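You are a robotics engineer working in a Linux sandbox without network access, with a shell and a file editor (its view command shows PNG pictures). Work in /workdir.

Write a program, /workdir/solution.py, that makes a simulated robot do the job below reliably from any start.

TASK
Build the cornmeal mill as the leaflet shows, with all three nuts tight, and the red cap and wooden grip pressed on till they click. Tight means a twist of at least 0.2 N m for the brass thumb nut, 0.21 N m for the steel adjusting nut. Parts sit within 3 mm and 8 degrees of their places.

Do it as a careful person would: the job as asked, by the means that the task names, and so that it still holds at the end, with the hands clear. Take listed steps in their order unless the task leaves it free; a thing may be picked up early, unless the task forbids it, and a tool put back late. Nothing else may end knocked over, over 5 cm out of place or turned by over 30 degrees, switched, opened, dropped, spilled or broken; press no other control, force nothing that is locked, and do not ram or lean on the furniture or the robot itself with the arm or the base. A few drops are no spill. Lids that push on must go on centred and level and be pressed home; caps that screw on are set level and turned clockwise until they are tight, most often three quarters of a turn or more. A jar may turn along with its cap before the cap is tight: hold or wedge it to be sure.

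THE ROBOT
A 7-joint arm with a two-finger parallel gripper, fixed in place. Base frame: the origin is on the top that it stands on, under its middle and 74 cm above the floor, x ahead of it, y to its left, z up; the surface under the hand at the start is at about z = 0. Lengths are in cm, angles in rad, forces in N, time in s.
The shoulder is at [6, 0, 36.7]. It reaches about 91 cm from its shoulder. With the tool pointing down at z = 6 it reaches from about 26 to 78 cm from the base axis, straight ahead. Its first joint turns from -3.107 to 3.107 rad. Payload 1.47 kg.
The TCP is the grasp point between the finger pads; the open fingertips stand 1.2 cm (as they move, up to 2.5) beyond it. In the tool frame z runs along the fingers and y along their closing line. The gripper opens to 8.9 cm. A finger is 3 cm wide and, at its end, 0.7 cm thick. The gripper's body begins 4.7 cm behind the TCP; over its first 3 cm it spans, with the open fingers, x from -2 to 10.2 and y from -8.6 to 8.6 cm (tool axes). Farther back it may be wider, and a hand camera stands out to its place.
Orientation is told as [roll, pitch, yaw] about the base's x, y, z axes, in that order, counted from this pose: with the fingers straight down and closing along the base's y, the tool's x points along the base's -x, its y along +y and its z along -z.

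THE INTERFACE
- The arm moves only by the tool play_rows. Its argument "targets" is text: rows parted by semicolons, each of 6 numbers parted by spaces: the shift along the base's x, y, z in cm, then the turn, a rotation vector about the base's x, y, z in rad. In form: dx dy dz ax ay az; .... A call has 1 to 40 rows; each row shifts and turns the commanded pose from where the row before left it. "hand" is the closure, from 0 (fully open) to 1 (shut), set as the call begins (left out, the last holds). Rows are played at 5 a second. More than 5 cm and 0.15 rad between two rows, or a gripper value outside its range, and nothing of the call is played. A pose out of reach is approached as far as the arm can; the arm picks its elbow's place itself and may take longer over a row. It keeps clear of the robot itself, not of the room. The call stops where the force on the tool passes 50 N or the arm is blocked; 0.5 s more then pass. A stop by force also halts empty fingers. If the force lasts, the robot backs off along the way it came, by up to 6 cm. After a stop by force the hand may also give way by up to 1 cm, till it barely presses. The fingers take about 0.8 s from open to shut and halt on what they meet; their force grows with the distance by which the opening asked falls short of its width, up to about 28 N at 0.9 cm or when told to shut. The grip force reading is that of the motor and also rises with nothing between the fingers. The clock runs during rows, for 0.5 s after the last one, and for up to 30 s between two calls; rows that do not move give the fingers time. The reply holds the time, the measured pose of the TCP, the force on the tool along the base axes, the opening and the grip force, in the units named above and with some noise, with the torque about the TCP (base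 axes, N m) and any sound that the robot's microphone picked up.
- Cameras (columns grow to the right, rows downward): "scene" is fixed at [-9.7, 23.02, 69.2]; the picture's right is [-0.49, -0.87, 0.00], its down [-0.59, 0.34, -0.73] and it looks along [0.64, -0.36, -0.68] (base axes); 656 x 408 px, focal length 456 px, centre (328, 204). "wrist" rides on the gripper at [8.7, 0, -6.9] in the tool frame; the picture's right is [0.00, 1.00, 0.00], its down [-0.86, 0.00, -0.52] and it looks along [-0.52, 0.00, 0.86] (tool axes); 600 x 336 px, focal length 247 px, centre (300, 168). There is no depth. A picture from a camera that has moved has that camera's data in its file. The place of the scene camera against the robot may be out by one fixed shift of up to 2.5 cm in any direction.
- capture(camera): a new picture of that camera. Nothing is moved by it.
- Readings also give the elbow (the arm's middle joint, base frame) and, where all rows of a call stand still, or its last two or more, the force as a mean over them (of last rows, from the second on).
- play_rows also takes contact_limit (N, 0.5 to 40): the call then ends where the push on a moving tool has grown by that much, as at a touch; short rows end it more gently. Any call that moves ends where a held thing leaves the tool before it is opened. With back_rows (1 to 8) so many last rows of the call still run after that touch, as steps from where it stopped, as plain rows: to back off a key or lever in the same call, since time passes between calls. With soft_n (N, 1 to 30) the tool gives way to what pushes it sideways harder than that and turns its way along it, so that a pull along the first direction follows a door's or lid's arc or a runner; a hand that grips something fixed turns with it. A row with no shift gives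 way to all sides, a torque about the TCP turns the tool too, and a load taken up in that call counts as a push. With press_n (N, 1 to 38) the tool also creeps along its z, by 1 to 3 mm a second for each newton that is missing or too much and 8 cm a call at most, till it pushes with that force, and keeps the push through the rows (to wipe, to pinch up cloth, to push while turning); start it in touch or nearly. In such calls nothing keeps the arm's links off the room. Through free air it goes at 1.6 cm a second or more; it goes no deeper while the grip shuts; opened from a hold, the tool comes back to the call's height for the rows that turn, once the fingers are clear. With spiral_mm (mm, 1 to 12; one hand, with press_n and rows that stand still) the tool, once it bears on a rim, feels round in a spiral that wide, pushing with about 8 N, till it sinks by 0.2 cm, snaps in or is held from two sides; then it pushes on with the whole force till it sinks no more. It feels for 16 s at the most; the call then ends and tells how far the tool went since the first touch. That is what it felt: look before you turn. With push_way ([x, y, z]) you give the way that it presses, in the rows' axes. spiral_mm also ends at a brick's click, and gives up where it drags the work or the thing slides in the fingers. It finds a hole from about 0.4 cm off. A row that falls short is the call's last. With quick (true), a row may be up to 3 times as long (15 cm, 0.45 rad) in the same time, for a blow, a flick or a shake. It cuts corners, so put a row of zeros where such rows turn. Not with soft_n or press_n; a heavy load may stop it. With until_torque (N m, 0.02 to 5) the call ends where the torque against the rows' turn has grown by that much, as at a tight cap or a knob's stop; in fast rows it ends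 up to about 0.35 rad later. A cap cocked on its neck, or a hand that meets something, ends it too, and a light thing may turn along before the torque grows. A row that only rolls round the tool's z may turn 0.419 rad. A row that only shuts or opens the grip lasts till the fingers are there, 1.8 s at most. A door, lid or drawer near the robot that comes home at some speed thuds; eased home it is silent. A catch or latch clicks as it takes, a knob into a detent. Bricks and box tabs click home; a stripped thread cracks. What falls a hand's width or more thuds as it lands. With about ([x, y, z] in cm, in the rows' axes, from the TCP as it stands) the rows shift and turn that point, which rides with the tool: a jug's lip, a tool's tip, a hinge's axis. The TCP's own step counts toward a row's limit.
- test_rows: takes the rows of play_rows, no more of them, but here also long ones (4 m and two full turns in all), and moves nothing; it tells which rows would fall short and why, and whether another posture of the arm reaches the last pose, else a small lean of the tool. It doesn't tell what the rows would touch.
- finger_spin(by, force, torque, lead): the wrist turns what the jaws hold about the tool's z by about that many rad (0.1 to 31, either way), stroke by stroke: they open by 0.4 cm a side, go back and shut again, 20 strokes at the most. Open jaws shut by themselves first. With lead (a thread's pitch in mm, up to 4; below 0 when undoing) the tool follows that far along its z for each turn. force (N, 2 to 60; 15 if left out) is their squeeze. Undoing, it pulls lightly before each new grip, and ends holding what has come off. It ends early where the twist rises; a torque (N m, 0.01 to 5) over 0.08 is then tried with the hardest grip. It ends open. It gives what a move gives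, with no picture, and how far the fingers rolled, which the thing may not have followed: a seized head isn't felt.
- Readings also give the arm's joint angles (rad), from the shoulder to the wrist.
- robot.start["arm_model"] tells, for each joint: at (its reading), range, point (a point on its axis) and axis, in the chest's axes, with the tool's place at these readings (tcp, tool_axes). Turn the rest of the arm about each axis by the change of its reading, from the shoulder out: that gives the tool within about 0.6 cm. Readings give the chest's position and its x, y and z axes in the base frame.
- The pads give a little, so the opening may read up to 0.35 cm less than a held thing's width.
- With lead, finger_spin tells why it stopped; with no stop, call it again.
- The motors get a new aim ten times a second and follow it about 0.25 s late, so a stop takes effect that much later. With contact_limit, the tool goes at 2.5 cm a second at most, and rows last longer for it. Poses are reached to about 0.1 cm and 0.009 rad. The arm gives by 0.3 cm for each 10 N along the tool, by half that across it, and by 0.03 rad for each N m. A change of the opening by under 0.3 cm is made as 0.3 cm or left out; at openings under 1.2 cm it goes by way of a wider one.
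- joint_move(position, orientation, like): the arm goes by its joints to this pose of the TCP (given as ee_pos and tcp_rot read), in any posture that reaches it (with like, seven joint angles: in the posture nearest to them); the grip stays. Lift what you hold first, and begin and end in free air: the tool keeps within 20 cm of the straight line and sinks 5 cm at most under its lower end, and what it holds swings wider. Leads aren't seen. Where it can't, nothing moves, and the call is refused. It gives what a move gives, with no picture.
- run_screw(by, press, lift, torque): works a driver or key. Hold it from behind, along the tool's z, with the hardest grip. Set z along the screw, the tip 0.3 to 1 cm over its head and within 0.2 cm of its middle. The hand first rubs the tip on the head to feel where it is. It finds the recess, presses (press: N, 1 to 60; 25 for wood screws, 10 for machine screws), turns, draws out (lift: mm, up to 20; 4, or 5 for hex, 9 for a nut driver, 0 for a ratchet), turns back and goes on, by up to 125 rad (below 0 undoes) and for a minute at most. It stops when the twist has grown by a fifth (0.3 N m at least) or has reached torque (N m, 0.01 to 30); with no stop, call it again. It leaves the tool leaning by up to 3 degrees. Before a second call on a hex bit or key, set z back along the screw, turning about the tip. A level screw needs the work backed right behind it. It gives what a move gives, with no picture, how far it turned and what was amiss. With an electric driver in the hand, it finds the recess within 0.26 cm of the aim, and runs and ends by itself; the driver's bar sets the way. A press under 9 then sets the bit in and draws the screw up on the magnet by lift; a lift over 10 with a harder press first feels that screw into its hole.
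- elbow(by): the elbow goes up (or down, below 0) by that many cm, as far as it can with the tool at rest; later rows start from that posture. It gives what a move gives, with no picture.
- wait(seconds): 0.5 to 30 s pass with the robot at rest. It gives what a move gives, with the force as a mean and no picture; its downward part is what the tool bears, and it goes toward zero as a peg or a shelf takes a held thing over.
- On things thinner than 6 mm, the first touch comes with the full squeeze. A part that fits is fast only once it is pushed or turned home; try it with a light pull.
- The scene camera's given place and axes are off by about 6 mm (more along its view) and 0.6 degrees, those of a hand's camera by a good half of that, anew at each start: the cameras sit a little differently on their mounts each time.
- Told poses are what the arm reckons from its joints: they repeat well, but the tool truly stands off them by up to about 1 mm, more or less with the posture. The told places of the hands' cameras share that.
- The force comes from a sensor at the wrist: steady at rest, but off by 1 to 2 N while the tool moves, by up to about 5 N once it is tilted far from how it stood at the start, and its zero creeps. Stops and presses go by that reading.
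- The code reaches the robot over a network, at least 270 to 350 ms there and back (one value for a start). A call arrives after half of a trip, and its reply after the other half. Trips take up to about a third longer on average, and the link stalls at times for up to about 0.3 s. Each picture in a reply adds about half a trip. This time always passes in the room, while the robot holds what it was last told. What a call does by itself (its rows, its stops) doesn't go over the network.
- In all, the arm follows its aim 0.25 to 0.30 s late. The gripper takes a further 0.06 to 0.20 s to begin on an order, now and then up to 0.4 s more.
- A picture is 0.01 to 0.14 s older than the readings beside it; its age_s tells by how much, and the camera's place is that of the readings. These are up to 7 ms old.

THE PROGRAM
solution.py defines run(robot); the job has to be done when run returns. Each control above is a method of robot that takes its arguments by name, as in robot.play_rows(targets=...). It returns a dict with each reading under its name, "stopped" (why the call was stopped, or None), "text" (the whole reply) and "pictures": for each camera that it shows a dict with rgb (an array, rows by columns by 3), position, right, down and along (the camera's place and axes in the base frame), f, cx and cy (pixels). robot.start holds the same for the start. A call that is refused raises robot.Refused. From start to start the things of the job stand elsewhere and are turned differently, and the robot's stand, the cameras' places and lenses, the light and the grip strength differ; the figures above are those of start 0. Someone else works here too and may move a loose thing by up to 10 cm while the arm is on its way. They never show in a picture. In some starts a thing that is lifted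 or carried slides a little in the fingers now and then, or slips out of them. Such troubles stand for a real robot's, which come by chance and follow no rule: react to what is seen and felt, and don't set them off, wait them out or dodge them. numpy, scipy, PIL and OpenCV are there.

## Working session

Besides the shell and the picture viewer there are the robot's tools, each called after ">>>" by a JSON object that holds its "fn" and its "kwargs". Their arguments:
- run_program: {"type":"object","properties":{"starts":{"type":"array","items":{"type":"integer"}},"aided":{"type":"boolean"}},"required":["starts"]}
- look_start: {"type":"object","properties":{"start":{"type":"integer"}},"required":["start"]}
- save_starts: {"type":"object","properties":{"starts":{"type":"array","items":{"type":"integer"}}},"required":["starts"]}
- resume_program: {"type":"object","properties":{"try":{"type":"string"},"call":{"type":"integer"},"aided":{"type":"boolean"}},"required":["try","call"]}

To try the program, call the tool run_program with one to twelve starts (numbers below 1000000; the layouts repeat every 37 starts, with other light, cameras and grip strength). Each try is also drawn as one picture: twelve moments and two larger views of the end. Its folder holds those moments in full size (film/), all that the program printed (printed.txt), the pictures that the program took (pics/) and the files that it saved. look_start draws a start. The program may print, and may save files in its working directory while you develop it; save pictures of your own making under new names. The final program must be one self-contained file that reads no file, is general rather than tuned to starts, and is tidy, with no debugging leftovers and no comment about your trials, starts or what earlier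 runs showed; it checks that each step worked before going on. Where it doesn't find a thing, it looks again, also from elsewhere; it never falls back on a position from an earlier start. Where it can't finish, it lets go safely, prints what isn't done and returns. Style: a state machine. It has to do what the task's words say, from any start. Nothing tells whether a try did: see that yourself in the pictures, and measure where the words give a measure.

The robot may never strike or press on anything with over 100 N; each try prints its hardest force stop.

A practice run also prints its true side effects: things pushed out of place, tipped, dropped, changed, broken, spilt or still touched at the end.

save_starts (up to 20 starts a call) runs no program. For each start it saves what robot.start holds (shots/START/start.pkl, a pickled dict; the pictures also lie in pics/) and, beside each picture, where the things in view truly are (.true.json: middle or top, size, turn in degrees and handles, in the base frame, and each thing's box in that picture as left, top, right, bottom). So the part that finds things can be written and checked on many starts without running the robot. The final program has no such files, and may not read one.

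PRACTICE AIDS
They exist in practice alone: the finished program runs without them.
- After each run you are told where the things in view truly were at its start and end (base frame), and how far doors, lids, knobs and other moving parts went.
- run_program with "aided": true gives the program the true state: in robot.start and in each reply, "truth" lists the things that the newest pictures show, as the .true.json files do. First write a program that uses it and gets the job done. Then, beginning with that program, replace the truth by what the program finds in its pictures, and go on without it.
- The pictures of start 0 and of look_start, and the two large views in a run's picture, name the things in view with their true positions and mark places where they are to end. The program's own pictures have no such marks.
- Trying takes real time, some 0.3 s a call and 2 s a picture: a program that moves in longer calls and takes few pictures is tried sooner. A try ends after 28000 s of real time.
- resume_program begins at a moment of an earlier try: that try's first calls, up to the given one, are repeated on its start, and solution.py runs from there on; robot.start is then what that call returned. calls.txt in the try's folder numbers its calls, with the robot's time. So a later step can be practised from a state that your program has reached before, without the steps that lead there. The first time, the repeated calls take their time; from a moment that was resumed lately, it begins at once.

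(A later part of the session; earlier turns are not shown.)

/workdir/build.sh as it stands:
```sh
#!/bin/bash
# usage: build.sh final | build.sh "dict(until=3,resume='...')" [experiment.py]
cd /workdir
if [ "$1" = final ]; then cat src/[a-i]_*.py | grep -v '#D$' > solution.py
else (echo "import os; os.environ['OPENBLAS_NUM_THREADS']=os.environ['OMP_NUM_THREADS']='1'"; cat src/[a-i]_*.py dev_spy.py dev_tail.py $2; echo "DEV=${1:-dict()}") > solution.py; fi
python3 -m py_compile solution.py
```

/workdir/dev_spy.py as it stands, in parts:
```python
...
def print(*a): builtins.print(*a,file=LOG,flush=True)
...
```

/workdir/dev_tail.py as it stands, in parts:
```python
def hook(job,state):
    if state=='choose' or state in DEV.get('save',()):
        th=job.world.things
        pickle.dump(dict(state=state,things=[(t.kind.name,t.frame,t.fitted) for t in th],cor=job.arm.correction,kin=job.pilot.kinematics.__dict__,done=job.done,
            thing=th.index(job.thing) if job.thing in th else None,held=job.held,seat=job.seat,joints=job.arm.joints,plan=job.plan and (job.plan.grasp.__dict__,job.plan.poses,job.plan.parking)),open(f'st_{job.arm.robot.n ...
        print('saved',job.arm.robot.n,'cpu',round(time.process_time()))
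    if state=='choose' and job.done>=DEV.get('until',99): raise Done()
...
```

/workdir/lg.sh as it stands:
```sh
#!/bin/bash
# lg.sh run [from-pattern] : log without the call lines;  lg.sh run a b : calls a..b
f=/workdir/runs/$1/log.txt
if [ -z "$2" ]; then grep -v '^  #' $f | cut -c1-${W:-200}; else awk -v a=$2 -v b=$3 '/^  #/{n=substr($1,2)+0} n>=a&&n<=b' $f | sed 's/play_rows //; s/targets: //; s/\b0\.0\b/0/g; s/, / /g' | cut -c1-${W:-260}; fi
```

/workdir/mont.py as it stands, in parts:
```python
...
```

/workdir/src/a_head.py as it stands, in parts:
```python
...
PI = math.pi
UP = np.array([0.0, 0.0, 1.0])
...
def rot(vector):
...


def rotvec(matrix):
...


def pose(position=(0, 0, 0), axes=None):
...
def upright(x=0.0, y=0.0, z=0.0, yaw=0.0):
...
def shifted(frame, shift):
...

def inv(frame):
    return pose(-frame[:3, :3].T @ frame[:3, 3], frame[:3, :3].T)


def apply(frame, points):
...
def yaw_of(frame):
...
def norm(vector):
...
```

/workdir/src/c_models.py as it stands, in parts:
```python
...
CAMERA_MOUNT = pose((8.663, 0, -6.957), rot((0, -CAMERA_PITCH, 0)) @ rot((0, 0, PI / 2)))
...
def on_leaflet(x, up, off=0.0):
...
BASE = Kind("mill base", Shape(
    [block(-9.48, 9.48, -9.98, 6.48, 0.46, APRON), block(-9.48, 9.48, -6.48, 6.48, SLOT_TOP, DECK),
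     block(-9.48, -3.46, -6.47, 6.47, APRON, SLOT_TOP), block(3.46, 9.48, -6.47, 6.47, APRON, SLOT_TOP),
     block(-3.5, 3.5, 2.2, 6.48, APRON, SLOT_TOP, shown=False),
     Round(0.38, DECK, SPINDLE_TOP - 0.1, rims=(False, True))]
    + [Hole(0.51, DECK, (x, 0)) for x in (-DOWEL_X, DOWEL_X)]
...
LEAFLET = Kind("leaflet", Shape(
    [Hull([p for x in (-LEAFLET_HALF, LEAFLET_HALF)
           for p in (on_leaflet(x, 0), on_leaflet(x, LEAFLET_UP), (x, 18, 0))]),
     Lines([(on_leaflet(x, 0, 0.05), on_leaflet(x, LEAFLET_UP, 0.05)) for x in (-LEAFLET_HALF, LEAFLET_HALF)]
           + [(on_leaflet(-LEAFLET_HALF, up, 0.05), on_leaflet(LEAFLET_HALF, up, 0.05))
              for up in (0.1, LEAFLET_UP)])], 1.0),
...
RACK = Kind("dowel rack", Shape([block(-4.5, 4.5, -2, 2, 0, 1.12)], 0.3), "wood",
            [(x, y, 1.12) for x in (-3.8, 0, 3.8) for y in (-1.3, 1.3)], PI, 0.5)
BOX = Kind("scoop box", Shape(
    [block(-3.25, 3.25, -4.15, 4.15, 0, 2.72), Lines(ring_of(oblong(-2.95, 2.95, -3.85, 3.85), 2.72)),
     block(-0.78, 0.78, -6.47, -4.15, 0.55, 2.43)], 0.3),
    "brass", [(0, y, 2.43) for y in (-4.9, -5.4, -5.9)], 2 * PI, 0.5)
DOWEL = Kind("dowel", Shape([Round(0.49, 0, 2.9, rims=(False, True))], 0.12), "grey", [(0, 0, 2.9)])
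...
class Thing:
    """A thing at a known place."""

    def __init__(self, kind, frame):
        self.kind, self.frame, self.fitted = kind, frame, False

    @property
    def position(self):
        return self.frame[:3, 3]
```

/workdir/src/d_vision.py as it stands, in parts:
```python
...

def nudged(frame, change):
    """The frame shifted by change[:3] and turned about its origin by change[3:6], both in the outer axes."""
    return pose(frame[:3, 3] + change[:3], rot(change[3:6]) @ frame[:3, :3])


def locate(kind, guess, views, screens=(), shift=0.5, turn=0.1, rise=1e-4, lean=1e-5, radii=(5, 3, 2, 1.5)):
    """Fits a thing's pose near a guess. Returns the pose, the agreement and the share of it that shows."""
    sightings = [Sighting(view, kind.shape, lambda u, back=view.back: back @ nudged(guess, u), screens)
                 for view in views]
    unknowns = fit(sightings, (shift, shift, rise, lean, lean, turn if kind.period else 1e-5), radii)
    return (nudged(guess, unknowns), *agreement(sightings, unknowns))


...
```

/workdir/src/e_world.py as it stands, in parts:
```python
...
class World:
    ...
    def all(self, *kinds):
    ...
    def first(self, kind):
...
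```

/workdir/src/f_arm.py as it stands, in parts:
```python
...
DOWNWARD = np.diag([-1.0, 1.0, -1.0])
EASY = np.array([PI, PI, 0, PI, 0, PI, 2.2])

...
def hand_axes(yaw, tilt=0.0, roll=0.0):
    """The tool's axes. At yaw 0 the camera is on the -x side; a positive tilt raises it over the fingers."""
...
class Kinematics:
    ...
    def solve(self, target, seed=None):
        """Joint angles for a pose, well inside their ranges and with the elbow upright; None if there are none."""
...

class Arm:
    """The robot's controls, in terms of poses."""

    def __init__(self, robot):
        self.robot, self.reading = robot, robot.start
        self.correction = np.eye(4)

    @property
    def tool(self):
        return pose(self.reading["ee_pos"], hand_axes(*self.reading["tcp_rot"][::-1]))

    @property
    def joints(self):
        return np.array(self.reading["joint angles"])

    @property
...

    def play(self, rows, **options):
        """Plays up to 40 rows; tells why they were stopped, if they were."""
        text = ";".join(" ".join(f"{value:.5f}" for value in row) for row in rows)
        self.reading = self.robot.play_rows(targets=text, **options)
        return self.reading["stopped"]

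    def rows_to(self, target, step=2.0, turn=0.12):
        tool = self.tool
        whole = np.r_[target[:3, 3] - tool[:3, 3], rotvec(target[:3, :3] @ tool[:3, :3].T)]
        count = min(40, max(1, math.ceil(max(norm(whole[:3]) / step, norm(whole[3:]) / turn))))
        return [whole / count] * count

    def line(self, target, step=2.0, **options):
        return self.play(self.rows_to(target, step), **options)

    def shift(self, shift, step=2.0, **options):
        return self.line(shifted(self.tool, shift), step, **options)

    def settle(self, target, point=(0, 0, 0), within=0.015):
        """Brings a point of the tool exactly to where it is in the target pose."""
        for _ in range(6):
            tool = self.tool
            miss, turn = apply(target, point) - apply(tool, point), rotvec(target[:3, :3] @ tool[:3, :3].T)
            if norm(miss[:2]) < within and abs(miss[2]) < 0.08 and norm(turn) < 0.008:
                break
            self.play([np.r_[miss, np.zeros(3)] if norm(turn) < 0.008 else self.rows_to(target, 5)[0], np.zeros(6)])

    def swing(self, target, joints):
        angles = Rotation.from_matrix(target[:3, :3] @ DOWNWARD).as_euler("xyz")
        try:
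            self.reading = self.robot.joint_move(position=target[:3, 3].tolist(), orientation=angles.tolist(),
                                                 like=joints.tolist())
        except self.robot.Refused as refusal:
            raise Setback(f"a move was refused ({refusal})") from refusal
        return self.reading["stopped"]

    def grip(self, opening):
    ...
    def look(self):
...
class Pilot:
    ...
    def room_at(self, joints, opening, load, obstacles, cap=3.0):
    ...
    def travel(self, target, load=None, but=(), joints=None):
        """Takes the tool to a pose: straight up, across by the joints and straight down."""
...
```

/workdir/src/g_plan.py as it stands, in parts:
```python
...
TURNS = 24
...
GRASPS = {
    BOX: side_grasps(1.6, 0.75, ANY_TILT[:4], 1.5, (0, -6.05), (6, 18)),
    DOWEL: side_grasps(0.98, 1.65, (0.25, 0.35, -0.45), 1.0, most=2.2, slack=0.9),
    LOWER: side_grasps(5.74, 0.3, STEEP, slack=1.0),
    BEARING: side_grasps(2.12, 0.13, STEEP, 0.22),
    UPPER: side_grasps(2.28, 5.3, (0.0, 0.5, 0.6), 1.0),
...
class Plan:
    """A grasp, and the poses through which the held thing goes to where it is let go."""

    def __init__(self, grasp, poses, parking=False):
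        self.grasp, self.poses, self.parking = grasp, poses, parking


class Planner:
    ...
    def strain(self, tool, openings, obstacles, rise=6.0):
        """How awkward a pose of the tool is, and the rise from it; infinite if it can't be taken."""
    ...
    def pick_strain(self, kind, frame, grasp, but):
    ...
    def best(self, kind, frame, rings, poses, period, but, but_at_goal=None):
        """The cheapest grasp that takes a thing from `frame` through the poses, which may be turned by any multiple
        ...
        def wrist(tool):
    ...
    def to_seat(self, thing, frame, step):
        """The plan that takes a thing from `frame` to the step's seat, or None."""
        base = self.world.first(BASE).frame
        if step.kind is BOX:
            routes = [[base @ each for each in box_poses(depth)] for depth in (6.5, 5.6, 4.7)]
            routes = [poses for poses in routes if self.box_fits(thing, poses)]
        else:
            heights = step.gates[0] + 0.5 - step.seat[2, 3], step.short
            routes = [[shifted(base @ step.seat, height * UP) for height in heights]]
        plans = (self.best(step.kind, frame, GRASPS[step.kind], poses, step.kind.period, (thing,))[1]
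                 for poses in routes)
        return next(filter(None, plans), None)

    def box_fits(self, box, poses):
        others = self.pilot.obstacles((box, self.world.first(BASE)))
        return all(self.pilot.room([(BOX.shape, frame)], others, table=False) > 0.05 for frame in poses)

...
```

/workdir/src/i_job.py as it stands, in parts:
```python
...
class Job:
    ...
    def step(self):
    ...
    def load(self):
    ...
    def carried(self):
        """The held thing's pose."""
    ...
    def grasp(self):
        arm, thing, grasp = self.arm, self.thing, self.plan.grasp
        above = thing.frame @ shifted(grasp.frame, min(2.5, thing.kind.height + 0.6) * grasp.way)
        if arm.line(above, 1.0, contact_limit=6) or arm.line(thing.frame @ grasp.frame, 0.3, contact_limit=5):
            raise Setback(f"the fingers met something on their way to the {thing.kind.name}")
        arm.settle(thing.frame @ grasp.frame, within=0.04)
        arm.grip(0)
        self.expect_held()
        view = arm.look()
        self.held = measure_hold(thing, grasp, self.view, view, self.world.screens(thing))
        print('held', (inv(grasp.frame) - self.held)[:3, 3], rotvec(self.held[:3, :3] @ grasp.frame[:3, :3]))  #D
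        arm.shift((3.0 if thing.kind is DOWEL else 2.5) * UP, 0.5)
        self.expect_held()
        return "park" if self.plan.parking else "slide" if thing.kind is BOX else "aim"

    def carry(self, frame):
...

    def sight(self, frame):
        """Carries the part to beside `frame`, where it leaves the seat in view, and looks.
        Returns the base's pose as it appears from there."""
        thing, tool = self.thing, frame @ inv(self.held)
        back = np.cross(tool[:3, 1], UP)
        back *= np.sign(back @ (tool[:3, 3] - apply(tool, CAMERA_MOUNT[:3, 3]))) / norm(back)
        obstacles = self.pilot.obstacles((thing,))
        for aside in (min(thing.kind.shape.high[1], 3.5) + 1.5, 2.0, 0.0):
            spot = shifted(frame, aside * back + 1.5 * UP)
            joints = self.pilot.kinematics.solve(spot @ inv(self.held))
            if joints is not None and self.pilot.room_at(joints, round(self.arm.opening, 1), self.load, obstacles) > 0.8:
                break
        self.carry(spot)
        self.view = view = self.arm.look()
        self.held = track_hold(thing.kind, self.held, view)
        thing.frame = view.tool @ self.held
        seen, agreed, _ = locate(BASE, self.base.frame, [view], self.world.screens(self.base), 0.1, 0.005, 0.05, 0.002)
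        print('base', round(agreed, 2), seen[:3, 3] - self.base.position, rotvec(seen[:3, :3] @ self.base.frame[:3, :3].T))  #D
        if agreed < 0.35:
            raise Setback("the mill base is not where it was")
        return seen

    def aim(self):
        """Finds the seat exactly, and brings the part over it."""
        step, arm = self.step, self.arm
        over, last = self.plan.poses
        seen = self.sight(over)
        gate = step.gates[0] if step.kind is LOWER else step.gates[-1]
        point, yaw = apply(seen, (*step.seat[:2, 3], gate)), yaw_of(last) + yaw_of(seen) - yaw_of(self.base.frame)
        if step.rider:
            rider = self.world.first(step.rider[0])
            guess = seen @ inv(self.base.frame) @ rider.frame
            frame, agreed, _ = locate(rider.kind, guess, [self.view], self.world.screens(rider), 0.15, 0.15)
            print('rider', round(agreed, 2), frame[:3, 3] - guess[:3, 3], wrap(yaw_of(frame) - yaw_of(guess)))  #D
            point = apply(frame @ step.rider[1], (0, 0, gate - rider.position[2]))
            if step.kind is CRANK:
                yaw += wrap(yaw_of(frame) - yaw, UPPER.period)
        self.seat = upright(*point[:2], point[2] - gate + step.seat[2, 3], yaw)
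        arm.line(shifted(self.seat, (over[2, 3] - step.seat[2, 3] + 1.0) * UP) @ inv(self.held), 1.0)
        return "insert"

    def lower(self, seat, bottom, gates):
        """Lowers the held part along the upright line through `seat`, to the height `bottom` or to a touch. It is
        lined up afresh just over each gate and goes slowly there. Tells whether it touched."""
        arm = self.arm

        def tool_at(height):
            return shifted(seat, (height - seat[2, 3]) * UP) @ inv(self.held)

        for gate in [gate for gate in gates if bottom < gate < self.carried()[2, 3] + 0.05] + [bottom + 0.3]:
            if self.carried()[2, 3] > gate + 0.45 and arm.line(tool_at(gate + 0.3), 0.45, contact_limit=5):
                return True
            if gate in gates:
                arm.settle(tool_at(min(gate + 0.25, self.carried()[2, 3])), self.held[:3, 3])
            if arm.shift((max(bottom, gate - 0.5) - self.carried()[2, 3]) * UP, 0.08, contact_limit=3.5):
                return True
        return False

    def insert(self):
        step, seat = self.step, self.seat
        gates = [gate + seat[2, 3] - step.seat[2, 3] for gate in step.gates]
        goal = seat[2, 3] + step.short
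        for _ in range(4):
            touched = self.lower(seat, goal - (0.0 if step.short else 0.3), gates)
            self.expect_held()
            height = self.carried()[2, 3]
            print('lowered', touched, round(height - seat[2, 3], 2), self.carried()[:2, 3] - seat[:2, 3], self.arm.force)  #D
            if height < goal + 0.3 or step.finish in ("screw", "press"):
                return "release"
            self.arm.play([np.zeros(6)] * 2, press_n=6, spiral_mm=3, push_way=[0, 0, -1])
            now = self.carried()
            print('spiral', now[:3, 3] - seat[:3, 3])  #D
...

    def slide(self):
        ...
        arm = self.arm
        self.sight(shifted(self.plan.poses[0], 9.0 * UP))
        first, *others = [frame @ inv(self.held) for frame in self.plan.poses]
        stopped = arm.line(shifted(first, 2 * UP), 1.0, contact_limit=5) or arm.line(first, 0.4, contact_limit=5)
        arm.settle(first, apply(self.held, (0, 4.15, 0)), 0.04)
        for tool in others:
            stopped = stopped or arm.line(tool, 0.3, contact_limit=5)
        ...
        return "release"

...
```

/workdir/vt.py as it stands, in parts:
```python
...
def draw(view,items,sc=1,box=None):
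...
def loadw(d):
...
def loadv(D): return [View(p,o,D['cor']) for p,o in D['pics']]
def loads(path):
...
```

>>> {"fn": "resume_program", "kwargs": {"try": "013_start2", "call": 50, "aided": true}}

```text
start 2: the program ran to its end; ended at 170 s after 49 calls; force stops 0; side effects: none; picture: runs/014_start2/film.png
truly, at the start (base frame, cm): cornmeal mill base middle [48.4, 28.0, 10.3], turned 101.0 degrees; meal scoop box middle [30.8, 21.6, 1.8], turned 0.0 degrees; steel dowel middle [16.0, 40.5, 2.2], turned 0.0 degrees; steel dowel middle [21.0, 40.5, 2.2], turned 0.0 degrees; lower grinding burr middle [16.5, 32.5, 1.3], turned 0.0 degrees; bronze bearing middle [24.0, 32.5, 0.9], turned 0.0 degrees; upper grinding burr middle [31.2, 38.0, 4.7], turned 0.0 degrees; green burr housing middle [74.5, 39.0, 3.3], turned 0.0 degrees; cream hopper middle [82.2, 28.5, 2.5], turned 0.0 degrees; green crank middle [73.2, 2.2, 1.8], turned 152.0 degrees; black spacer middle [16.0, 18.0, 0.9], turned 0.0 degrees; brass thumb nut middle [16.0, 25.0, 1.3], turned 0.0 degrees; brass thumb nut middle [23.0, 25.0, 1.3], turned 0.0 degrees; steel adjusting nut middle [23.0, 18.0, 1.1], turned 0.0 degrees; red spindle cap middle [68.0, 21.5, 1.3], turned 0.0 degrees; wooden crank grip middle [69.0, 29.0, 2.8], turned 0.0 degrees
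truly, at the end (base frame, cm): cornmeal mill base middle [48.4, 28.0, 10.3], turned 101.0 degrees; meal scoop box middle [30.8, 21.6, 1.8], turned 0.0 degrees; lower grinding burr middle [16.5, 32.5, 1.3], turned 0.0 degrees; bronze bearing middle [24.0, 32.5, 0.9], turned 0.0 degrees; upper grinding burr middle [31.2, 38.0, 4.7], turned 0.0 degrees; green burr housing middle [74.5, 39.0, 3.3], turned 0.0 degrees; cream hopper middle [82.2, 28.5, 2.5], turned 0.0 degrees; green crank middle [73.2, 2.2, 1.8], turned 152.0 degrees; black spacer middle [16.0, 18.0, 0.9], turned 0.0 degrees; brass thumb nut middle [16.0, 25.0, 1.3], turned 0.0 degrees; brass thumb nut middle [23.0, 25.0, 1.3], turned 0.0 degrees; steel adjusting nut middle [23.0, 18.0, 1.1], turned 0.0 degrees; red spindle cap middle [68.0, 21.5, 1.3], turned 0.0 degrees; wooden crank grip middle [69.0, 29.0, 2.8], turned 0.0 degrees; mill leaflet middle [50.0, 54.7, 13.3], turned 0.0 degrees; speckled enamel tray middle [24.0, 29.0, 0.8], turned 0.0 degrees
```

```bash
cd /workdir && ./lg.sh 014_start2
```

```text
arrive [-0.05 -0.06  0.02  0.11 -0.17  0.07]
wait [ 0.02 -0.02  0.    0.   -0.    0.07]
wait [ 0.02 -0.02  0.    0.   -0.    0.07]
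wait [ 0.02 -0.02  0.    0.   -0.    0.07]
wait [ 0.02 -0.02  0.    0.   -0.    0.07]
wait [ 0.02 -0.02  0.    0.   -0.    0.27]
wait [ 0.02 -0.02  0.    0.   -0.    0.27]
down [ 0.01 -0.03  0.    0.   -0.    0.07]
down [ 0.03 -0.03 -0.04  0.   -0.    0.07]
down [-0.01 -0.05  0.06 -0.11  0.17  0.07]
down [ 0.03 -0.03  0.    0.   -0.    0.07]
downc [ 0.03 -0.02  0.    0.   -0.    0.07]
downc [ 0.02  0.    0.01  0.   -0.    0.07]
downc [ 0.03  0.    0.03  0.   -0.    0.07]
downc [-0.02 -0.02  0.    0.   -0.    0.07]
x [-0.05 -0.02  0.    0.   -0.    0.07]
x [-0.08 -0.01  0.    0.   -0.    0.07]
x [ 0.05  0.02  0.    0.   -0.    0.07]
x [ 0.02  0.02  0.    0.   -0.    0.07]
x [-0.01  0.02  0.    0.   -0.    0.07]
x [-0.04  0.02  0.    0.   -0.    0.07]
wait [-0.04  0.01  0.    0.   -0.    0.07]
wait [-0.04  0.01  0.    0.   -0.    0.07]
wait [-0.04  0.01  0.    0.   -0.    0.07]
arrive [-0.03  0.03  0.03 -0.06 -0.5   0.08]
wait [-0.04  0.04  0.   -0.06 -0.5   0.08]
wait [-0.04  0.04  0.   -0.06 -0.5   0.08]
wait [-0.04  0.04  0.   -0.06 -0.5   0.08]
wait [-0.04  0.04  0.   -0.06 -0.5   0.08]
wait [-0.03  0.04  0.   -0.06 -0.5   0.08]
wait [-0.03  0.04  0.   -0.06 -0.5   0.08]
down [-0.01  0.05  0.01 -0.06 -0.5   0.08]
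down [-0.02  0.05 -0.01 -0.06 -0.5   0.08]
down [-0.05  0.    0.02 -0.06 -0.5   0.08]
down [-0.07  0.    0.03 -0.06 -0.5   0.08]
downc [-0.01  0.02  0.   -0.06 -0.5   0.08]
downc [-0.03  0.02 -0.01 -0.06 -0.5   0.08]
downc [-0.02  0.04 -0.02 -0.06 -0.5   0.08]
downc [-0.01  0.03 -0.03 -0.06 -0.5   0.08]
x [-0.03  0.03 -0.01 -0.06 -0.5   0.08]
x [-0.   -0.02  0.   -0.2  -0.46 -0.22]
x [-0.03 -0.01  0.   -0.11 -0.41 -0.02]
x [-0.06 -0.01  0.   -0.11 -0.41 -0.02]
x [-0.09 -0.01  0.   -0.11 -0.41 -0.02]
x [ 0.02  0.02 -0.03 -0.06 -0.5  -0.12]
wait [ 0.01  0.03 -0.02 -0.19 -0.46 -0.02]
wait [ 0.01  0.03 -0.02 -0.19 -0.46 -0.02]
wait [ 0.01  0.03 -0.02 -0.19 -0.46 -0.02]
cpu 1
```

```bash
cd /workdir && cat > ed.py <<'E'
def sub(f,a,b):
    f='/workdir/src/'+[n for n in __import__('os').listdir('/workdir/src') if n.startswith(f)][0]
    s=open(f).read(); assert s.count(a)==1,(f,s.count(a),a); open(f,'w').write(s.replace(a,b))
def between(f,a,b,new):
    """replace from the start of a up to (not including) b"""
    f='/workdir/src/'+[n for n in __import__('os').listdir('/workdir/src') if n.startswith(f)][0]
    s=open(f).read(); assert s.count(a)==1,(f,s.count(a),a); i=s.index(a); j=len(s) if b is None else s.index(b,i+1); open(f,'w').write(s[:i]+new+s[j:])
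E
python3 - <<'E'
exec(open('/workdir/ed.py').read())
between('f','class Arm:','    @property\n    def tool','''class Arm:
    """The robot's controls, in terms of poses. `aim` is the commanded pose, about which the tool wanders a little."""

    def __init__(self, robot):
        self.robot, self.reading = robot, robot.start
        self.aim, self.correction = self.tool, np.eye(4)

''')
between('f','    def play(self','    def swing','''    def play(self, rows, **options):
        """Plays up to 40 rows that lie on one line; tells why they were stopped, if they were."""
        text = ";".join(" ".join(f"{value:.5f}" for value in row) for row in rows)
        self.reading = self.robot.play_rows(targets=text, **options)
        whole, tool, stopped = np.sum(rows, 0), self.tool, self.reading["stopped"]
        if stopped:
            weights = whole * (1, 1, 1, 100, 100, 100)
            whole *= change_to(self.aim, tool) @ weights / max(1e-9, whole @ weights)
        self.aim = nudged(self.aim, whole)
        unloaded = shifted(tool, -tool[:3, :3] @ (self.force @ tool[:3, :3] * GIVE))
        slack = change_to(self.aim, unloaded)
        if "press_n" in options or norm(slack[:3]) > 0.25 or norm(slack[3:]) > 0.03:
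            self.aim = pose(unloaded[:3, 3], (tool if norm(slack[3:]) > 0.03 else self.aim)[:3, :3])
        return stopped

    def line(self, target, step=2.0, turn=0.12, **options):
        whole = change_to(self.aim, target)
        count = min(40, max(1, math.ceil(max(norm(whole[:3]) / step, norm(whole[3:]) / turn))))
        return self.play([whole / count] * count, **options)

    def shift(self, shift, step=2.0, **options):
        return self.line(shifted(self.aim, shift), step, **options)

    def turn(self, angle, step=0.4, sink=0.0, **options):
        """Turns the tool about the upright through it, counter-clockwise, as it sinks by `sink`."""
        count = min(40, max(1, math.ceil(abs(angle) / step)))
        return self.play([np.array([0, 0, -sink, 0, 0, angle]) / count] * count, **options)

''')
sub('f','''from refusal
        return self.reading["stopped"]''','''from refusal
        self.aim = self.tool if self.reading["stopped"] else target
        return self.reading["stopped"]''')
sub('f','EASY = np','GIVE = np.array([0.015, 0.015, 0.03])\nEASY = np')
between('d','def nudged','def locate','')
sub('a','def inv(frame)','''def nudged(frame, change):
    """The frame shifted by change[:3] and turned about its origin by change[3:6], both in the outer axes."""
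    return pose(frame[:3, 3] + change[:3], rot(change[3:6]) @ frame[:3, :3])


def change_to(frame, target):
    return np.r_[target[:3, 3] - frame[:3, 3], rotvec(target[:3, :3] @ frame[:3, :3].T)]


def inv(frame)''')
sub('i','        arm.settle(thing.frame @ grasp.frame, within=0.04)\n','')
sub('i','        arm.settle(first, apply(self.held, (0, 4.15, 0)), 0.04)\n','')
between('i','    def sight(self','        self.view = view = self.arm.look()','''    def sight(self, frame, aside):
        """Carries the part to over `frame`, or up to `aside` beside it so as to leave the seat in view, and looks.
        Returns the base's pose as it appears from there."""
        thing, tool = self.thing, frame @ inv(self.held)
        back = np.cross(tool[:3, 1], UP)
        back *= np.sign(back @ (tool[:3, 3] - apply(tool, CAMERA_MOUNT[:3, 3]))) / norm(back)
        obstacles, spot = self.pilot.obstacles((thing,)), frame
        for distance in np.arange(aside, 0, -1.0)[::-1]:
            joints = self.pilot.kinematics.solve(shifted(tool, distance * back))
            if joints is None or self.pilot.room_at(joints, round(self.arm.opening, 1), self.load, obstacles) < 0.8:
                break
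            spot = shifted(frame, distance * back)
        self.carry(spot)
''')
sub('i','seen = self.sight(over)','seen = self.sight(shifted(over, 1.0 * UP), min(step.kind.shape.high[1], 3.5) + 1.5)')
sub('i','self.sight(shifted(self.plan.poses[0], 9.0 * UP))','self.sight(shifted(self.plan.poses[0], 9.0 * UP), 0.0)')
between('i','        for gate in [gate for gate in gates','        return False','''        for gate in [gate for gate in gates if bottom < gate < self.carried()[2, 3] + 0.05] + [bottom + 0.3]:
            if self.carried()[2, 3] > gate + 0.45 and arm.line(tool_at(gate + 0.3), 0.45, contact_limit=5):
                return True
            if arm.line(tool_at(max(bottom, gate - 0.5)), 0.08, contact_limit=3.5):
                return True
''')
sub('i','''It is
        lined up afresh just over each gate and goes slowly there.''','''It goes
        slowly through each gate.''')
sub('i','''            if height < goal + 0.3 or step.finish in ("screw", "press"):
                return "release"''','''            if height < goal + 0.3 or step.finish in ("screw", "press"):
                return "screw" if step.finish == "screw" else "release"''')
sub('g','''        plans = (self.best(step.kind, frame, GRASPS[step.kind], poses, step.kind.period, (thing,))[1]''','''        if step.finish == "screw":
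            return self.to_thread(thing, frame, routes[0])
        plans = (self.best(step.kind, frame, GRASPS[step.kind], poses, step.kind.period, (thing,))[1]''')
sub('g','''    def box_fits''','''    def to_thread(self, nut, frame, poses):
        """The plan that sets a nut on its thread where the hand has the longest clockwise stroke before it."""
        ring, obstacles = GRASPS[nut.kind][0], self.pilot.obstacles((nut,))
        free = [all(self.strain(each @ grasp.frame, (grasp.loose,), obstacles, 3.0) < math.inf for each in poses)
                for grasp in ring.values()]
        lengths = [next((n for n in range(13) if not free[(turn - n) % TURNS]), 13) for turn in ring]
        strains = [self.pick_strain(nut.kind, frame, grasp, (nut,)) for grasp in ring.values()]
        start, turn = int(np.argmax(lengths)), int(np.argmin(strains))
        if lengths[start] < 3 or strains[turn] == math.inf:
            return None
        turned = upright(yaw=2 * PI * (start - turn) / TURNS)
        return Plan(ring[turn], [each @ turned for each in poses], stroke=2 * PI * (lengths[start] - 1) / TURNS)

    def box_fits''')
sub('g','''parking=False):
        self.grasp, self.poses, self.parking = grasp, poses, parking''','''parking=False, stroke=0.0):
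        self.grasp, self.poses, self.parking, self.stroke = grasp, poses, parking, stroke''')
sub('g','''where it is let go."""

    def __init__(self, grasp''','''where it is let go. From there a nut can be
    turned clockwise by `stroke`."""

    def __init__(self, grasp''')
E
sed -i 's/job.plan.poses,job.plan.parking)/job.plan.poses,job.plan.parking,job.plan.stroke),aim=job.arm.aim/; s/job.arm.correction=S\[.cor.\];/job.arm.correction=S["cor"]; job.arm.aim=S.get("aim",job.arm.aim);/' dev_tail.py
./build.sh "dict(until=9,save=('insert','screw'),resume='/workdir/runs/013_start2/st_50.pkl')"
```

```text
(no output)
```

>>> {"fn": "resume_program", "kwargs": {"try": "013_start2", "call": 50, "aided": true}}

```text
start 2: the program ran to its end; ended at 174 s after 48 calls; force stops 0; side effects: mill peg1 is still touched; picture: runs/015_start2/film.png
truly, at the start (base frame, cm): cornmeal mill base middle [48.4, 28.0, 10.3], turned 101.0 degrees; meal scoop box middle [30.8, 21.6, 1.8], turned 0.0 degrees; steel dowel middle [16.0, 40.5, 2.2], turned 0.0 degrees; steel dowel middle [21.0, 40.5, 2.2], turned 0.0 degrees; lower grinding burr middle [16.5, 32.5, 1.3], turned 0.0 degrees; bronze bearing middle [24.0, 32.5, 0.9], turned 0.0 degrees; upper grinding burr middle [31.2, 38.0, 4.7], turned 0.0 degrees; green burr housing middle [74.5, 39.0, 3.3], turned 0.0 degrees; cream hopper middle [82.2, 28.5, 2.5], turned 0.0 degrees; green crank middle [73.2, 2.2, 1.8], turned 152.0 degrees; black spacer middle [16.0, 18.0, 0.9], turned 0.0 degrees; brass thumb nut middle [16.0, 25.0, 1.3], turned 0.0 degrees; brass thumb nut middle [23.0, 25.0, 1.3], turned 0.0 degrees; steel adjusting nut middle [23.0, 18.0, 1.1], turned 0.0 degrees; red spindle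 cap middle [68.0, 21.5, 1.3], turned 0.0 degrees; wooden crank grip middle [69.0, 29.0, 2.8], turned 0.0 degrees
truly, at the end (base frame, cm): cornmeal mill base middle [48.4, 28.0, 10.3], turned 101.0 degrees; meal scoop box middle [49.8, 28.4, 2.6], turned 101.0 degrees; steel dowel middle [16.0, 40.5, 2.2], turned 0.0 degrees; steel dowel middle [20.9, 40.5, 5.2], turned 0.0 degrees; lower grinding burr middle [16.5, 32.5, 1.3], turned 0.0 degrees; bronze bearing middle [24.0, 32.5, 0.9], turned 0.0 degrees; upper grinding burr middle [31.2, 38.0, 4.7], turned 0.0 degrees; green burr housing middle [74.5, 39.0, 3.3], turned 0.0 degrees; cream hopper middle [82.2, 28.5, 2.5], turned 0.0 degrees; green crank middle [73.2, 2.2, 1.8], turned 152.0 degrees; black spacer middle [16.0, 18.0, 0.9], turned 0.0 degrees; brass thumb nut middle [16.0, 25.0, 1.3], turned 0.0 degrees; brass thumb nut middle [23.0, 25.0, 1.3], turned 0.0 degrees; steel adjusting nut middle [23.0, 18.0, 1.1], turned 0.0 degrees; red spindle cap middle [68.0, 21.5, 1.3], turned 0.0 degrees; wooden crank grip middle [69.0, 29.0, 2.8], turned 0.0 degrees
```

```bash
cd /workdir && ./lg.sh 015_start2
```

```text
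== choose scoop box
saved 51 cpu 0
== approach scoop box
confirm scoop box 0.55 [-0.062  0.054  0.   ] -0.001980748111741093
== grasp scoop box
measure [ 0.     0.004 -0.     0.   ] (0.6327240912867691, 0.13553113553113552)
held [-0.025  0.     0.058] [0. 0. 0.]
== slide scoop box
track [ 0.02  -0.    -0.053  0.    -0.036  0.   ] (0.6447129714157044, 0.1282051282051282) (0.6560033050192418, 0.13553113553113552)
base 0.82 [-0.04   0.03   0.021] [-0.    -0.    -0.001]
== release scoop box
== push scoop box
pushed [ 0.316  0.003 -0.004]
== check scoop box
check 0.69 0.29 [0.064 0.347 0.124] 0.016591191259271554
== choose dowel
saved 86 cpu 1
== approach dowel
confirm dowel 0.51 [-0.15  -0.021  0.   ] -3.863576125695545e-14
== grasp dowel
measure [-0.068 -0.244  0.016  0.   ] (0.4447799102671586, 0.25675675675675674)
held [ 0.253  0.013 -0.095] [ 0.002 -0.001 -0.006]
== aim dowel
aim: there is no clear way
Traceback (most recent call last):
  File "solution.py", line 1475, in sight
    self.carry(spot)
    ~~~~~~~~~~^^^^^^
  File "solution.py", line 1444, in carry
    self.pilot.travel(frame @ inv(self.held), self.load, (self.thing,))
    ~~~~~~~~~~~~~~~~~^^^^^^^^^^^^^^^^^^^^^^^^^^^^^^^^^^^^^^^^^^^^^^^^^^
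  File "solution.py", line 997, in travel
    raise Setback("there is no clear way")
<run_path>.Setback: there is no clear way

saved 98 cpu 4
cpu 4
```

```bash
cd /workdir && export OMP_NUM_THREADS=1 OPENBLAS_NUM_THREADS=1 && W=200 ./lg.sh 015_start2 70 98 | sed 's/ M \[[^]]*\]//' ; cat > u1.py <<'E'
exec(open('vt.py').read())
W,D=loadw('015_start2'); V=loadv(D); S,W2,K,P=loads('015_start2/st_86')
ds=W2.all(DOWEL); print([d.position for d in ds]); print([t for t in D['now'] if 'dowel' in t['name'] or 'box' in t['name']])
S2=loads('015_start2/st_98')[0]
ims=[draw(V[3],[(t.kind.shape,t.frame) for t in W2.all(BOX,BASE)],1.2),draw(V[-2],[(t.kind.shape,t.frame) for t in W.all(DOWEL,RACK)],2.4,(150,80,450,248)),draw(V[-1],[(DOWEL.shape,V[-1].tool@S2['held'])]+[(t.kind.shape,t.frame) for t in W.all(RACK)],2.4,(150,130,450,298))]
cv2.imwrite('v/a.png',np.vstack(ims))
E
python3 u1.py
```

```text
  #70 t121.6 {(5 [0 0 -2.0 0 0 0]) contact_limit: 5} -> [63.91 31.08 5.32] [0 0.063 -2.95] F [0.1 -0.1 -0.5] o 1.58 28.1   
  #71 t126.5 {(20 [-5.585 -1.088 -0.342 0 0 0]) contact_limit: 5} -> [58.38 30.06 4.98] [0 0.058 -2.95] F [0.5 -0.4 1.0] o 1.58 27.9   
  #72 t128.7 {(7 [-1.716 -0.334 -0.612 -0.011 0.059 0]) contact_limit: 5} -> [56.6 29.69 4.41] [0 0.005 -2.948] F [0.7 -0.3 1.1] o 1.58 28.4   
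== release scoop box
  #73 t130.7 {(4 [0 0 0 0 0 0]) hand: 0.6629213483146068} -> [56.59 29.71 4.31] [0 0.005 -2.948] F [0.1 -0.1 -0.1] o 2.99 0   
  #74 t132.3 {(4 [-0.012 -0.002 2.5 0 0 0])} -> [56.59 29.73 6.81] [0 0.005 -2.948] F [0.3 0.2 -0.3] o 2.99 0.1   
== push scoop box
  #75 t134.4 {(4 [0 0 0 0 0 0]) hand: 1.0} -> [56.6 29.73 6.79] [0 0.005 -2.948] F [0.4 0.2 -0.2] o 0 22.4   
  #76 t135.6 {(1 [-0.027 0.096 2.89 0.001 -0.005 -0])} -> [56.58 29.84 9.71] [0 0.007 -2.948] F [0.2 -0.1 0] o 0 21.7   
  #77 t136.8 joint_move {like: [0.52 0.78 0 1.6 0 0.76 0.32]} -> [59.19 30.13 9.76] [0 0.005 -2.948] F [-0.6 -0.2 -0.2] o 0 21.5 [0.494 0.775 0.026 1.607 -0.03 0.754 0.339]  
  #78 t137.8 {(1 [0 0 -2.865 0 0 0])} -> [59.31 30.18 7.02] [0 0.007 -2.948] F [0 0.2 0.2] o 0 21.6   
  #79 t139.7 {(5 [0 0 -2.5 0 0 0]) contact_limit: 5} -> [59.23 30.16 4.39] [0.002 0.004 -2.948] F [0.2 0.1 0.3] o 0 21.8   
  #80 t141.5 {(5 [-1.671 -0.325 0 0 0 0]) contact_limit: 4} -> [57.53 29.78 4.47] [0 0.004 -2.948] F [0.1 0 0.2] o 0 21.9   
  #81 t145.4 {(17 [-1.276 -0.249 0 0 0 0]) contact_limit: 2.5} -> [56.59 29.61 4.43] [0 0.004 -2.948] F [1.3 0.5 0.3] o 0 22.3  stopped in row 15: the force on the tool changed by as 
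pushed [ 0.316  0.003 -0.004]
  #82 t146.7 {(2 [0.785 0.153 0 0 0 0])} -> [57.38 29.81 4.41] [0 0.004 -2.948] F [0.3 0.2 0.1] o 0 21.9   
  #83 t148.0 {(2 [0 0 3.0 0 0 0])} -> [57.35 29.81 7.39] [0 0.002 -2.948] F [-0.1 0.3 -0.1] o 0 22.1   
== check scoop box
  #84 t149.6 {(3 [0 0 6.0 0 0 0])} -> [57.37 29.81 13.46] [0 0.004 -2.948] F [0.1 -0.3 -0.3] o 0 21.8   
  #85 t150.9 wait {seconds: 0.5} -> [57.36 29.8 13.41] [0 0.004 -2.948] F [0.1 -0.1 -0.3] o 0 21.7   
  #86 capture
check 0.69 0.29 [0.064 0.347 0.124] 0.016591191259271554
== choose dowel
saved 86 cpu 1
== approach dowel
  #87 t154.7 {(4 [0 0 0 0 0 0]) hand: 0.7865168539325843} -> [57.36 29.79 13.41] [0 0.004 -2.948] F [0.1 0 -0.3] o 1.87 0.1   
  #88 t156.3 {(3 [-0.003 -0.022 6.814 -0.001 -0.003 0.002])} -> [57.28 29.73 20.24] [0 0.004 -2.948] F [0.1 0.5 -0.1] o 1.87 0   
  #89 t158.9 joint_move {like: [1.24 0.44 -0.01 1.81 -0.03 1.35 -0.06]} -> [21.71 42.14 20.28] [0.004 -0.448 -1.838] F [-0.2 -0.2 0.6] o 1.87 0 [1.21 0.436 0.026 1.806 -0.045 1.347 -0
  #90 t161.1 {(3 [0.003 0.008 -8.995 0 0 0])} -> [21.5 42.2 11.29] [0.004 -0.448 -1.838] F [0 -0.6 0.5] o 1.87 0   
  #91 t162.4 wait {seconds: 0.5} -> [21.51 42.2 11.28] [0.004 -0.448 -1.838] F [0 -0.7 0.4] o 1.87 0.1   
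  #92 capture
confirm dowel 0.51 [-0.15  -0.021  0.   ] -3.863576125695545e-14
== grasp dowel
  #93 t165.2 {(4 [-0.15 -0.021 -3.5 0 0 0]) contact_limit: 6} -> [21.38 42.12 7.7] [0.004 -0.448 -1.838] F [-0.1 -0.1 0.6] o 1.87 0.1   
  #94 t167.8 {(9 [0 0 -2.5 0 0 0]) contact_limit: 5} -> [21.42 42.18 5.24] [0.004 -0.448 -1.838] F [-0.3 -0.3 0.5] o 1.87 0   
  #95 t169.8 {(4 [0 0 0 0 0 0]) hand: 1.0} -> [21.41 42.17 5.24] [0.004 -0.448 -1.838] F [-0.4 -0.2 0.5] o 1.01 27.4   
  #96 t171.2 wait {seconds: 0.5} -> [21.41 42.16 5.24] [0.004 -0.448 -1.838] F [-0.4 -0.2 0.5] o 1.01 28.2   
  #97 capture
measure [-0.068 -0.244  0.016  0.   ] (0.4447799102671586 0.25675675675675674)
held [ 0.253  0.013 -0.095] [ 0.002 -0.001 -0.006]
  #98 t173.7 {(6 [0 0 3.0 0 0 0])} -> [21.29 42.14 8.25] [0.004 -0.448 -1.838] F [-0.6 -0.4 0.2] o 1.01 27.7   
== aim dowel
aim: there is no clear way
Traceback (most recent call last):
  File "solution.py" line 1475 in sight
    self.carry(spot)
    ~~~~~~~~~~^^^^^^
  File "solution.py" line 1444 in carry
    self.pilot.travel(frame @ inv(self.held) self.load (self.thing,))
    ~~~~~~~~~~~~~~~~~^^^^^^^^^^^^^^^^^^^^^^^^^^^^^^^^^^^^^^^^^^^^^^^^^^
  File "solution.py" line 997 in travel
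    raise Setback("there is no clear way")
<run_path>.Setback: there is no clear way

saved 98 cpu 4
cpu 4
[array([21.1  , 40.526,  0.7  ]), array([15.978, 40.377,  0.7  ])]
[{'name': 'meal scoop box', 'centre': [49.8, 28.4, 2.6], 'size': [6.6, 10.8, 2.8], 'yaw': 101.0, 'tilt': 0, 'foot_top_z': [1.2, 4.0]}, {'name': 'steel dowel', 'centre': [16.0, 40.5, 2.2], 'size': [1.0, 1.0, 3.0], 'yaw': 0.0, 'tilt': 0, 'foot_top_z': [0.7, 3.7]}, {'name': 'steel dowel', 'centre': [20.9, 40.5, 5.2], 'size': [1.0, 1.0, 3.0], 'yaw': 0.0, 'tilt': 1, 'foot_top_z': [3.7, 6.8]}]
```

View /workdir/v/a.png

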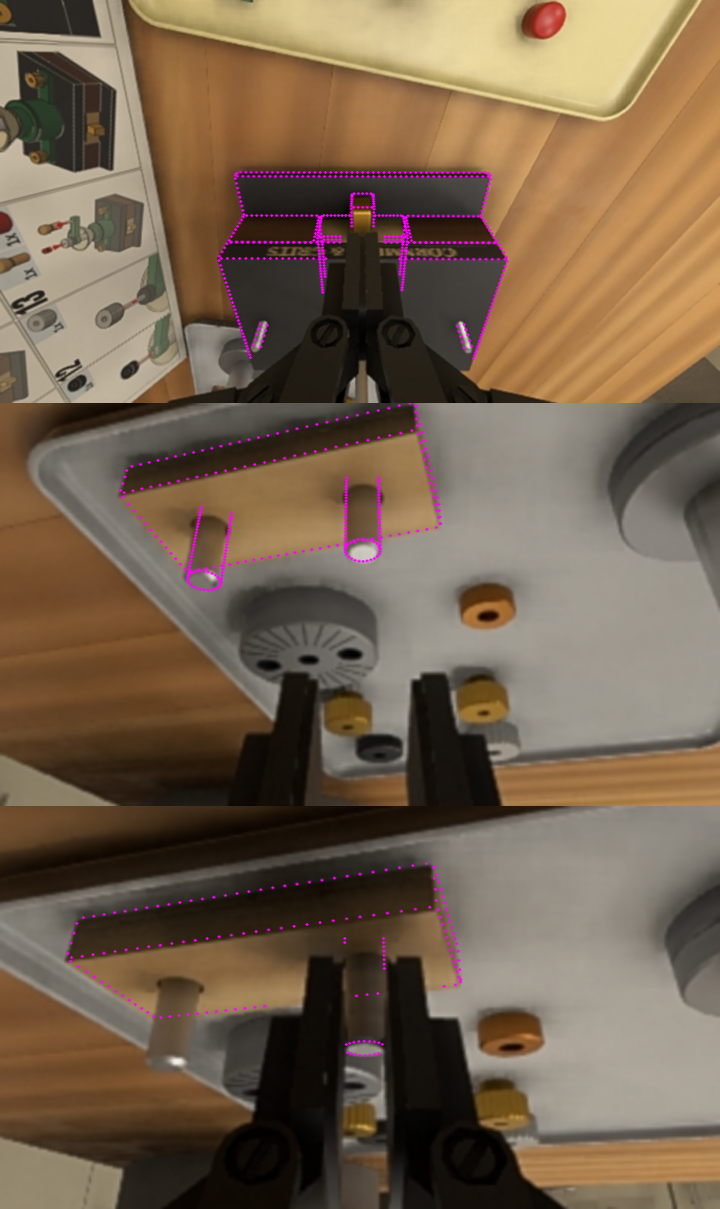

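```bash
cd /workdir && export OMP_NUM_THREADS=1 OPENBLAS_NUM_THREADS=1 && cat > u1.py <<'E'
exec(open('vt.py').read())
W,D=loadw('013_start2')
seen=set()
for t in D['truth']:
    if t['name'] not in seen: seen.add(t['name']); print(t['name'],t['size'],t['foot_top_z'],[k for k in t if k not in('name','centre','size','yaw','tilt','foot_top_z')])
E
python3 u1.py; ls v | tr '\n' ' '; ls runs/00[2-8]*/pics | head -50 | tr '\n' ' '
```

```text
cornmeal mill base [19.0, 16.5, 20.5] [0.0, 20.5] []
meal scoop box [6.6, 10.8, 2.8] [0.4, 3.2] []
steel dowel [1.0, 1.0, 3.0] [0.7, 3.7] []
lower grinding burr [5.7, 5.7, 1.8] [0.4, 2.2] []
bronze bearing [2.2, 2.2, 0.9] [0.4, 1.3] []
upper grinding burr [5.8, 5.8, 8.6] [0.4, 9.1] []
green burr housing [17.6, 7.5, 5.8] [0.4, 6.2] []
cream hopper [9.4, 9.4, 4.2] [0.4, 4.6] []
green crank [10.2, 3.6, 3.6] [0.0, 3.6] []
black spacer [3.0, 3.0, 0.9] [0.4, 1.3] []
brass thumb nut [2.6, 2.6, 1.8] [0.4, 2.2] []
steel adjusting nut [3.2, 3.2, 1.4] [0.4, 1.8] []
red spindle cap [1.8, 1.8, 1.7] [0.4, 2.1] []
wooden crank grip [3.0, 3.0, 4.8] [0.4, 5.2] []
a.png b.png runs/002_start2/pics: 000_scene.json 000_scene.png 000_wrist.json 000_wrist.png  runs/003_start0/pics: 000_scene.json 000_scene.png 000_wrist.json 000_wrist.png 002_wrist.json 002_wrist.png 004_wrist.json 004_wrist.png 007_wrist.json 007_wrist.png 009_wrist.json 009_wrist.png 011_wrist.json 011_wrist.png 013_wrist.json 013_wrist.png 016_wrist.json 016_wrist.png 018_wrist.json 018_wrist.png 020_wrist.json 020_wrist.png 022_wrist.json 022_wrist.png 025_wrist.json 025_wrist.png 027_wrist.json 027_wrist.png 029_wrist.json 029_wrist.png 032_wrist.json 032_wrist.png 034_wrist.json 034_wrist.png 036_scene.json 036_scene.png  runs/004_start17/pics: 000_scene.json 000_scene.png 000_wrist.json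 000_wrist.png 004_wrist.json 
```

```bash
cd /workdir && python3 - <<'E'
import json,glob
for f in sorted(glob.glob('runs/00[3-8]*/pics/*wrist.json')):
    j=json.load(open(f))
    if j['along'][2]>-0.7: print(f[5:-11],j['position'],j['along'])
E
```

```text
003_start0/pics/002 [56.96, 10.91, 28.18] [0.5917, 0.5925, -0.5465]
003_start0/pics/004 [61.2, 6.42, 28.07] [0.6022, 0.5839, -0.5444]
003_start0/pics/007 [61.26, 6.31, 28.04] [0.6018, 0.5843, -0.5444]
003_start0/pics/009 [61.32, 6.18, 28.04] [0.6018, 0.5841, -0.5446]
003_start0/pics/011 [61.39, 6.1, 28.04] [0.6074, 0.5784, -0.5446]
003_start0/pics/013 [61.42, 5.97, 28.03] [0.6068, 0.5784, -0.5452]
003_start0/pics/016 [61.46, 5.84, 27.92] [0.6068, 0.579, -0.5446]
003_start0/pics/018 [61.52, 5.72, 27.86] [0.6111, 0.5732, -0.5461]
003_start0/pics/020 [61.48, 5.62, 27.71] [0.6039, 0.5721, -0.555]
006_start15/pics/025 [72.86, -13.7, 26.42] [0.5928, 0.591, -0.547]
006_start15/pics/035 [65.61, -25.31, 25.42] [-0.3299, 0.7055, -0.6273]
006_start15/pics/045 [47.75, 12.65, 23.23] [0.3521, -0.7598, -0.5465]
007_start15/pics/008 [41.38, -24.76, 27.41] [0.6129, 0.6096, -0.5027]
007_start15/pics/012 [34.99, -18.43, 27.47] [0.6129, 0.6097, -0.5027]
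007_start15/pics/032 [45.76, 14.07, 27.4] [0.1507, -0.8518, -0.5016]
007_start17/pics/009 [32.45, -18.65, 27.38] [0.6098, 0.6154, -0.4994]
007_start17/pics/012 [26.06, -12.27, 27.4] [0.6102, 0.615, -0.4994]
007_start17/pics/035 [36.81, 20.29, 27.49] [0.1488, -0.8507, -0.5042]
```

```bash
cd /workdir && cat > x2.py <<'E'
def experiment(job):
    arm=job.arm; L=job.world.first(LEAFLET).frame
    arm.grip(8.9)
    for x,up in ((17,6),(-8,26),(13,8)):
        p=apply(L,on_leaflet(x,up))
        for d in (10,12,14,16,18,20,23):
            got=None
            for tilt in (0.5,0.7,0.3,0.9,1.1):
                axes=hand_axes(yaw_of(L)-PI/2,tilt); m=axes@CAMERA_MOUNT[:3]
                T=pose(p-m@[0,-0.35*d,d,1],axes); J=job.pilot.kinematics.solve(T)
                if J is not None and job.pilot.room_at(J,8.9,None,job.pilot.obstacles())>1: got=T,J; break
            if got: print(x,up,d,tilt); job.pilot.travel(got[0],joints=got[1]); arm.look(); break
E
./build.sh "dict(resume='/workdir/runs/013_start2/st_50.pkl')" x2.py
```

```text
(no output)
```

>>> {"fn": "resume_program", "kwargs": {"try": "013_start2", "call": 50, "aided": true}}

```text
start 2: the program ran to its end; ended at 102 s after 11 calls; force stops 0; side effects: none; picture: runs/016_start2/film.png
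truly, at the start (base frame, cm): cornmeal mill base middle [48.4, 28.0, 10.3], turned 101.0 degrees; meal scoop box middle [30.8, 21.6, 1.8], turned 0.0 degrees; steel dowel middle [16.0, 40.5, 2.2], turned 0.0 degrees; steel dowel middle [21.0, 40.5, 2.2], turned 0.0 degrees; lower grinding burr middle [16.5, 32.5, 1.3], turned 0.0 degrees; bronze bearing middle [24.0, 32.5, 0.9], turned 0.0 degrees; upper grinding burr middle [31.2, 38.0, 4.7], turned 0.0 degrees; green burr housing middle [74.5, 39.0, 3.3], turned 0.0 degrees; cream hopper middle [82.2, 28.5, 2.5], turned 0.0 degrees; green crank middle [73.2, 2.2, 1.8], turned 152.0 degrees; black spacer middle [16.0, 18.0, 0.9], turned 0.0 degrees; brass thumb nut middle [16.0, 25.0, 1.3], turned 0.0 degrees; brass thumb nut middle [23.0, 25.0, 1.3], turned 0.0 degrees; steel adjusting nut middle [23.0, 18.0, 1.1], turned 0.0 degrees; red spindle cap middle [68.0, 21.5, 1.3], turned 0.0 degrees; wooden crank grip middle [69.0, 29.0, 2.8], turned 0.0 degrees
truly, at the end (base frame, cm): cornmeal mill base middle [48.4, 28.0, 10.3], turned 101.0 degrees; steel dowel middle [16.0, 40.5, 2.2], turned 0.0 degrees; upper grinding burr middle [31.2, 38.0, 4.7], turned 0.0 degrees; green burr housing middle [74.5, 39.0, 3.3], turned 0.0 degrees; cream hopper middle [82.2, 28.5, 2.5], turned 0.0 degrees; green crank middle [73.2, 2.2, 1.8], turned 152.0 degrees; brass thumb nut middle [23.0, 25.0, 1.3], turned 0.0 degrees; steel adjusting nut middle [23.0, 18.0, 1.1], turned 0.0 degrees; red spindle cap middle [68.0, 21.5, 1.3], turned 0.0 degrees; wooden crank grip middle [69.0, 29.0, 2.8], turned 0.0 degrees; mill leaflet middle [50.0, 54.7, 13.3], turned 0.0 degrees; pale yellow enamel tray middle [76.0, 29.0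, 0.6], turned 0.0 degrees; speckled enamel tray middle [24.0, 29.0, 0.8], turned 0.0 degrees
```

```bash
cd /workdir && ./lg.sh 016_start2; python3 - <<'E'
import glob,cv2,numpy as np
fs=sorted(glob.glob('runs/016_start2/pics/*wrist.png')); print(fs)
cv2.imwrite('v/a.png',np.vstack([cv2.resize(cv2.imread(f)[:230],None,fx=2,fy=2,interpolation=cv2.INTER_CUBIC) for f in fs[-3:]]))
E
```

```text
17 6 14 0.3
-8 26 10 0.5
13 8 10 0.5
cpu 1
['runs/016_start2/pics/065_wrist.png', 'runs/016_start2/pics/071_wrist.png', 'runs/016_start2/pics/075_wrist.png', 'runs/016_start2/pics/079_wrist.png']
```

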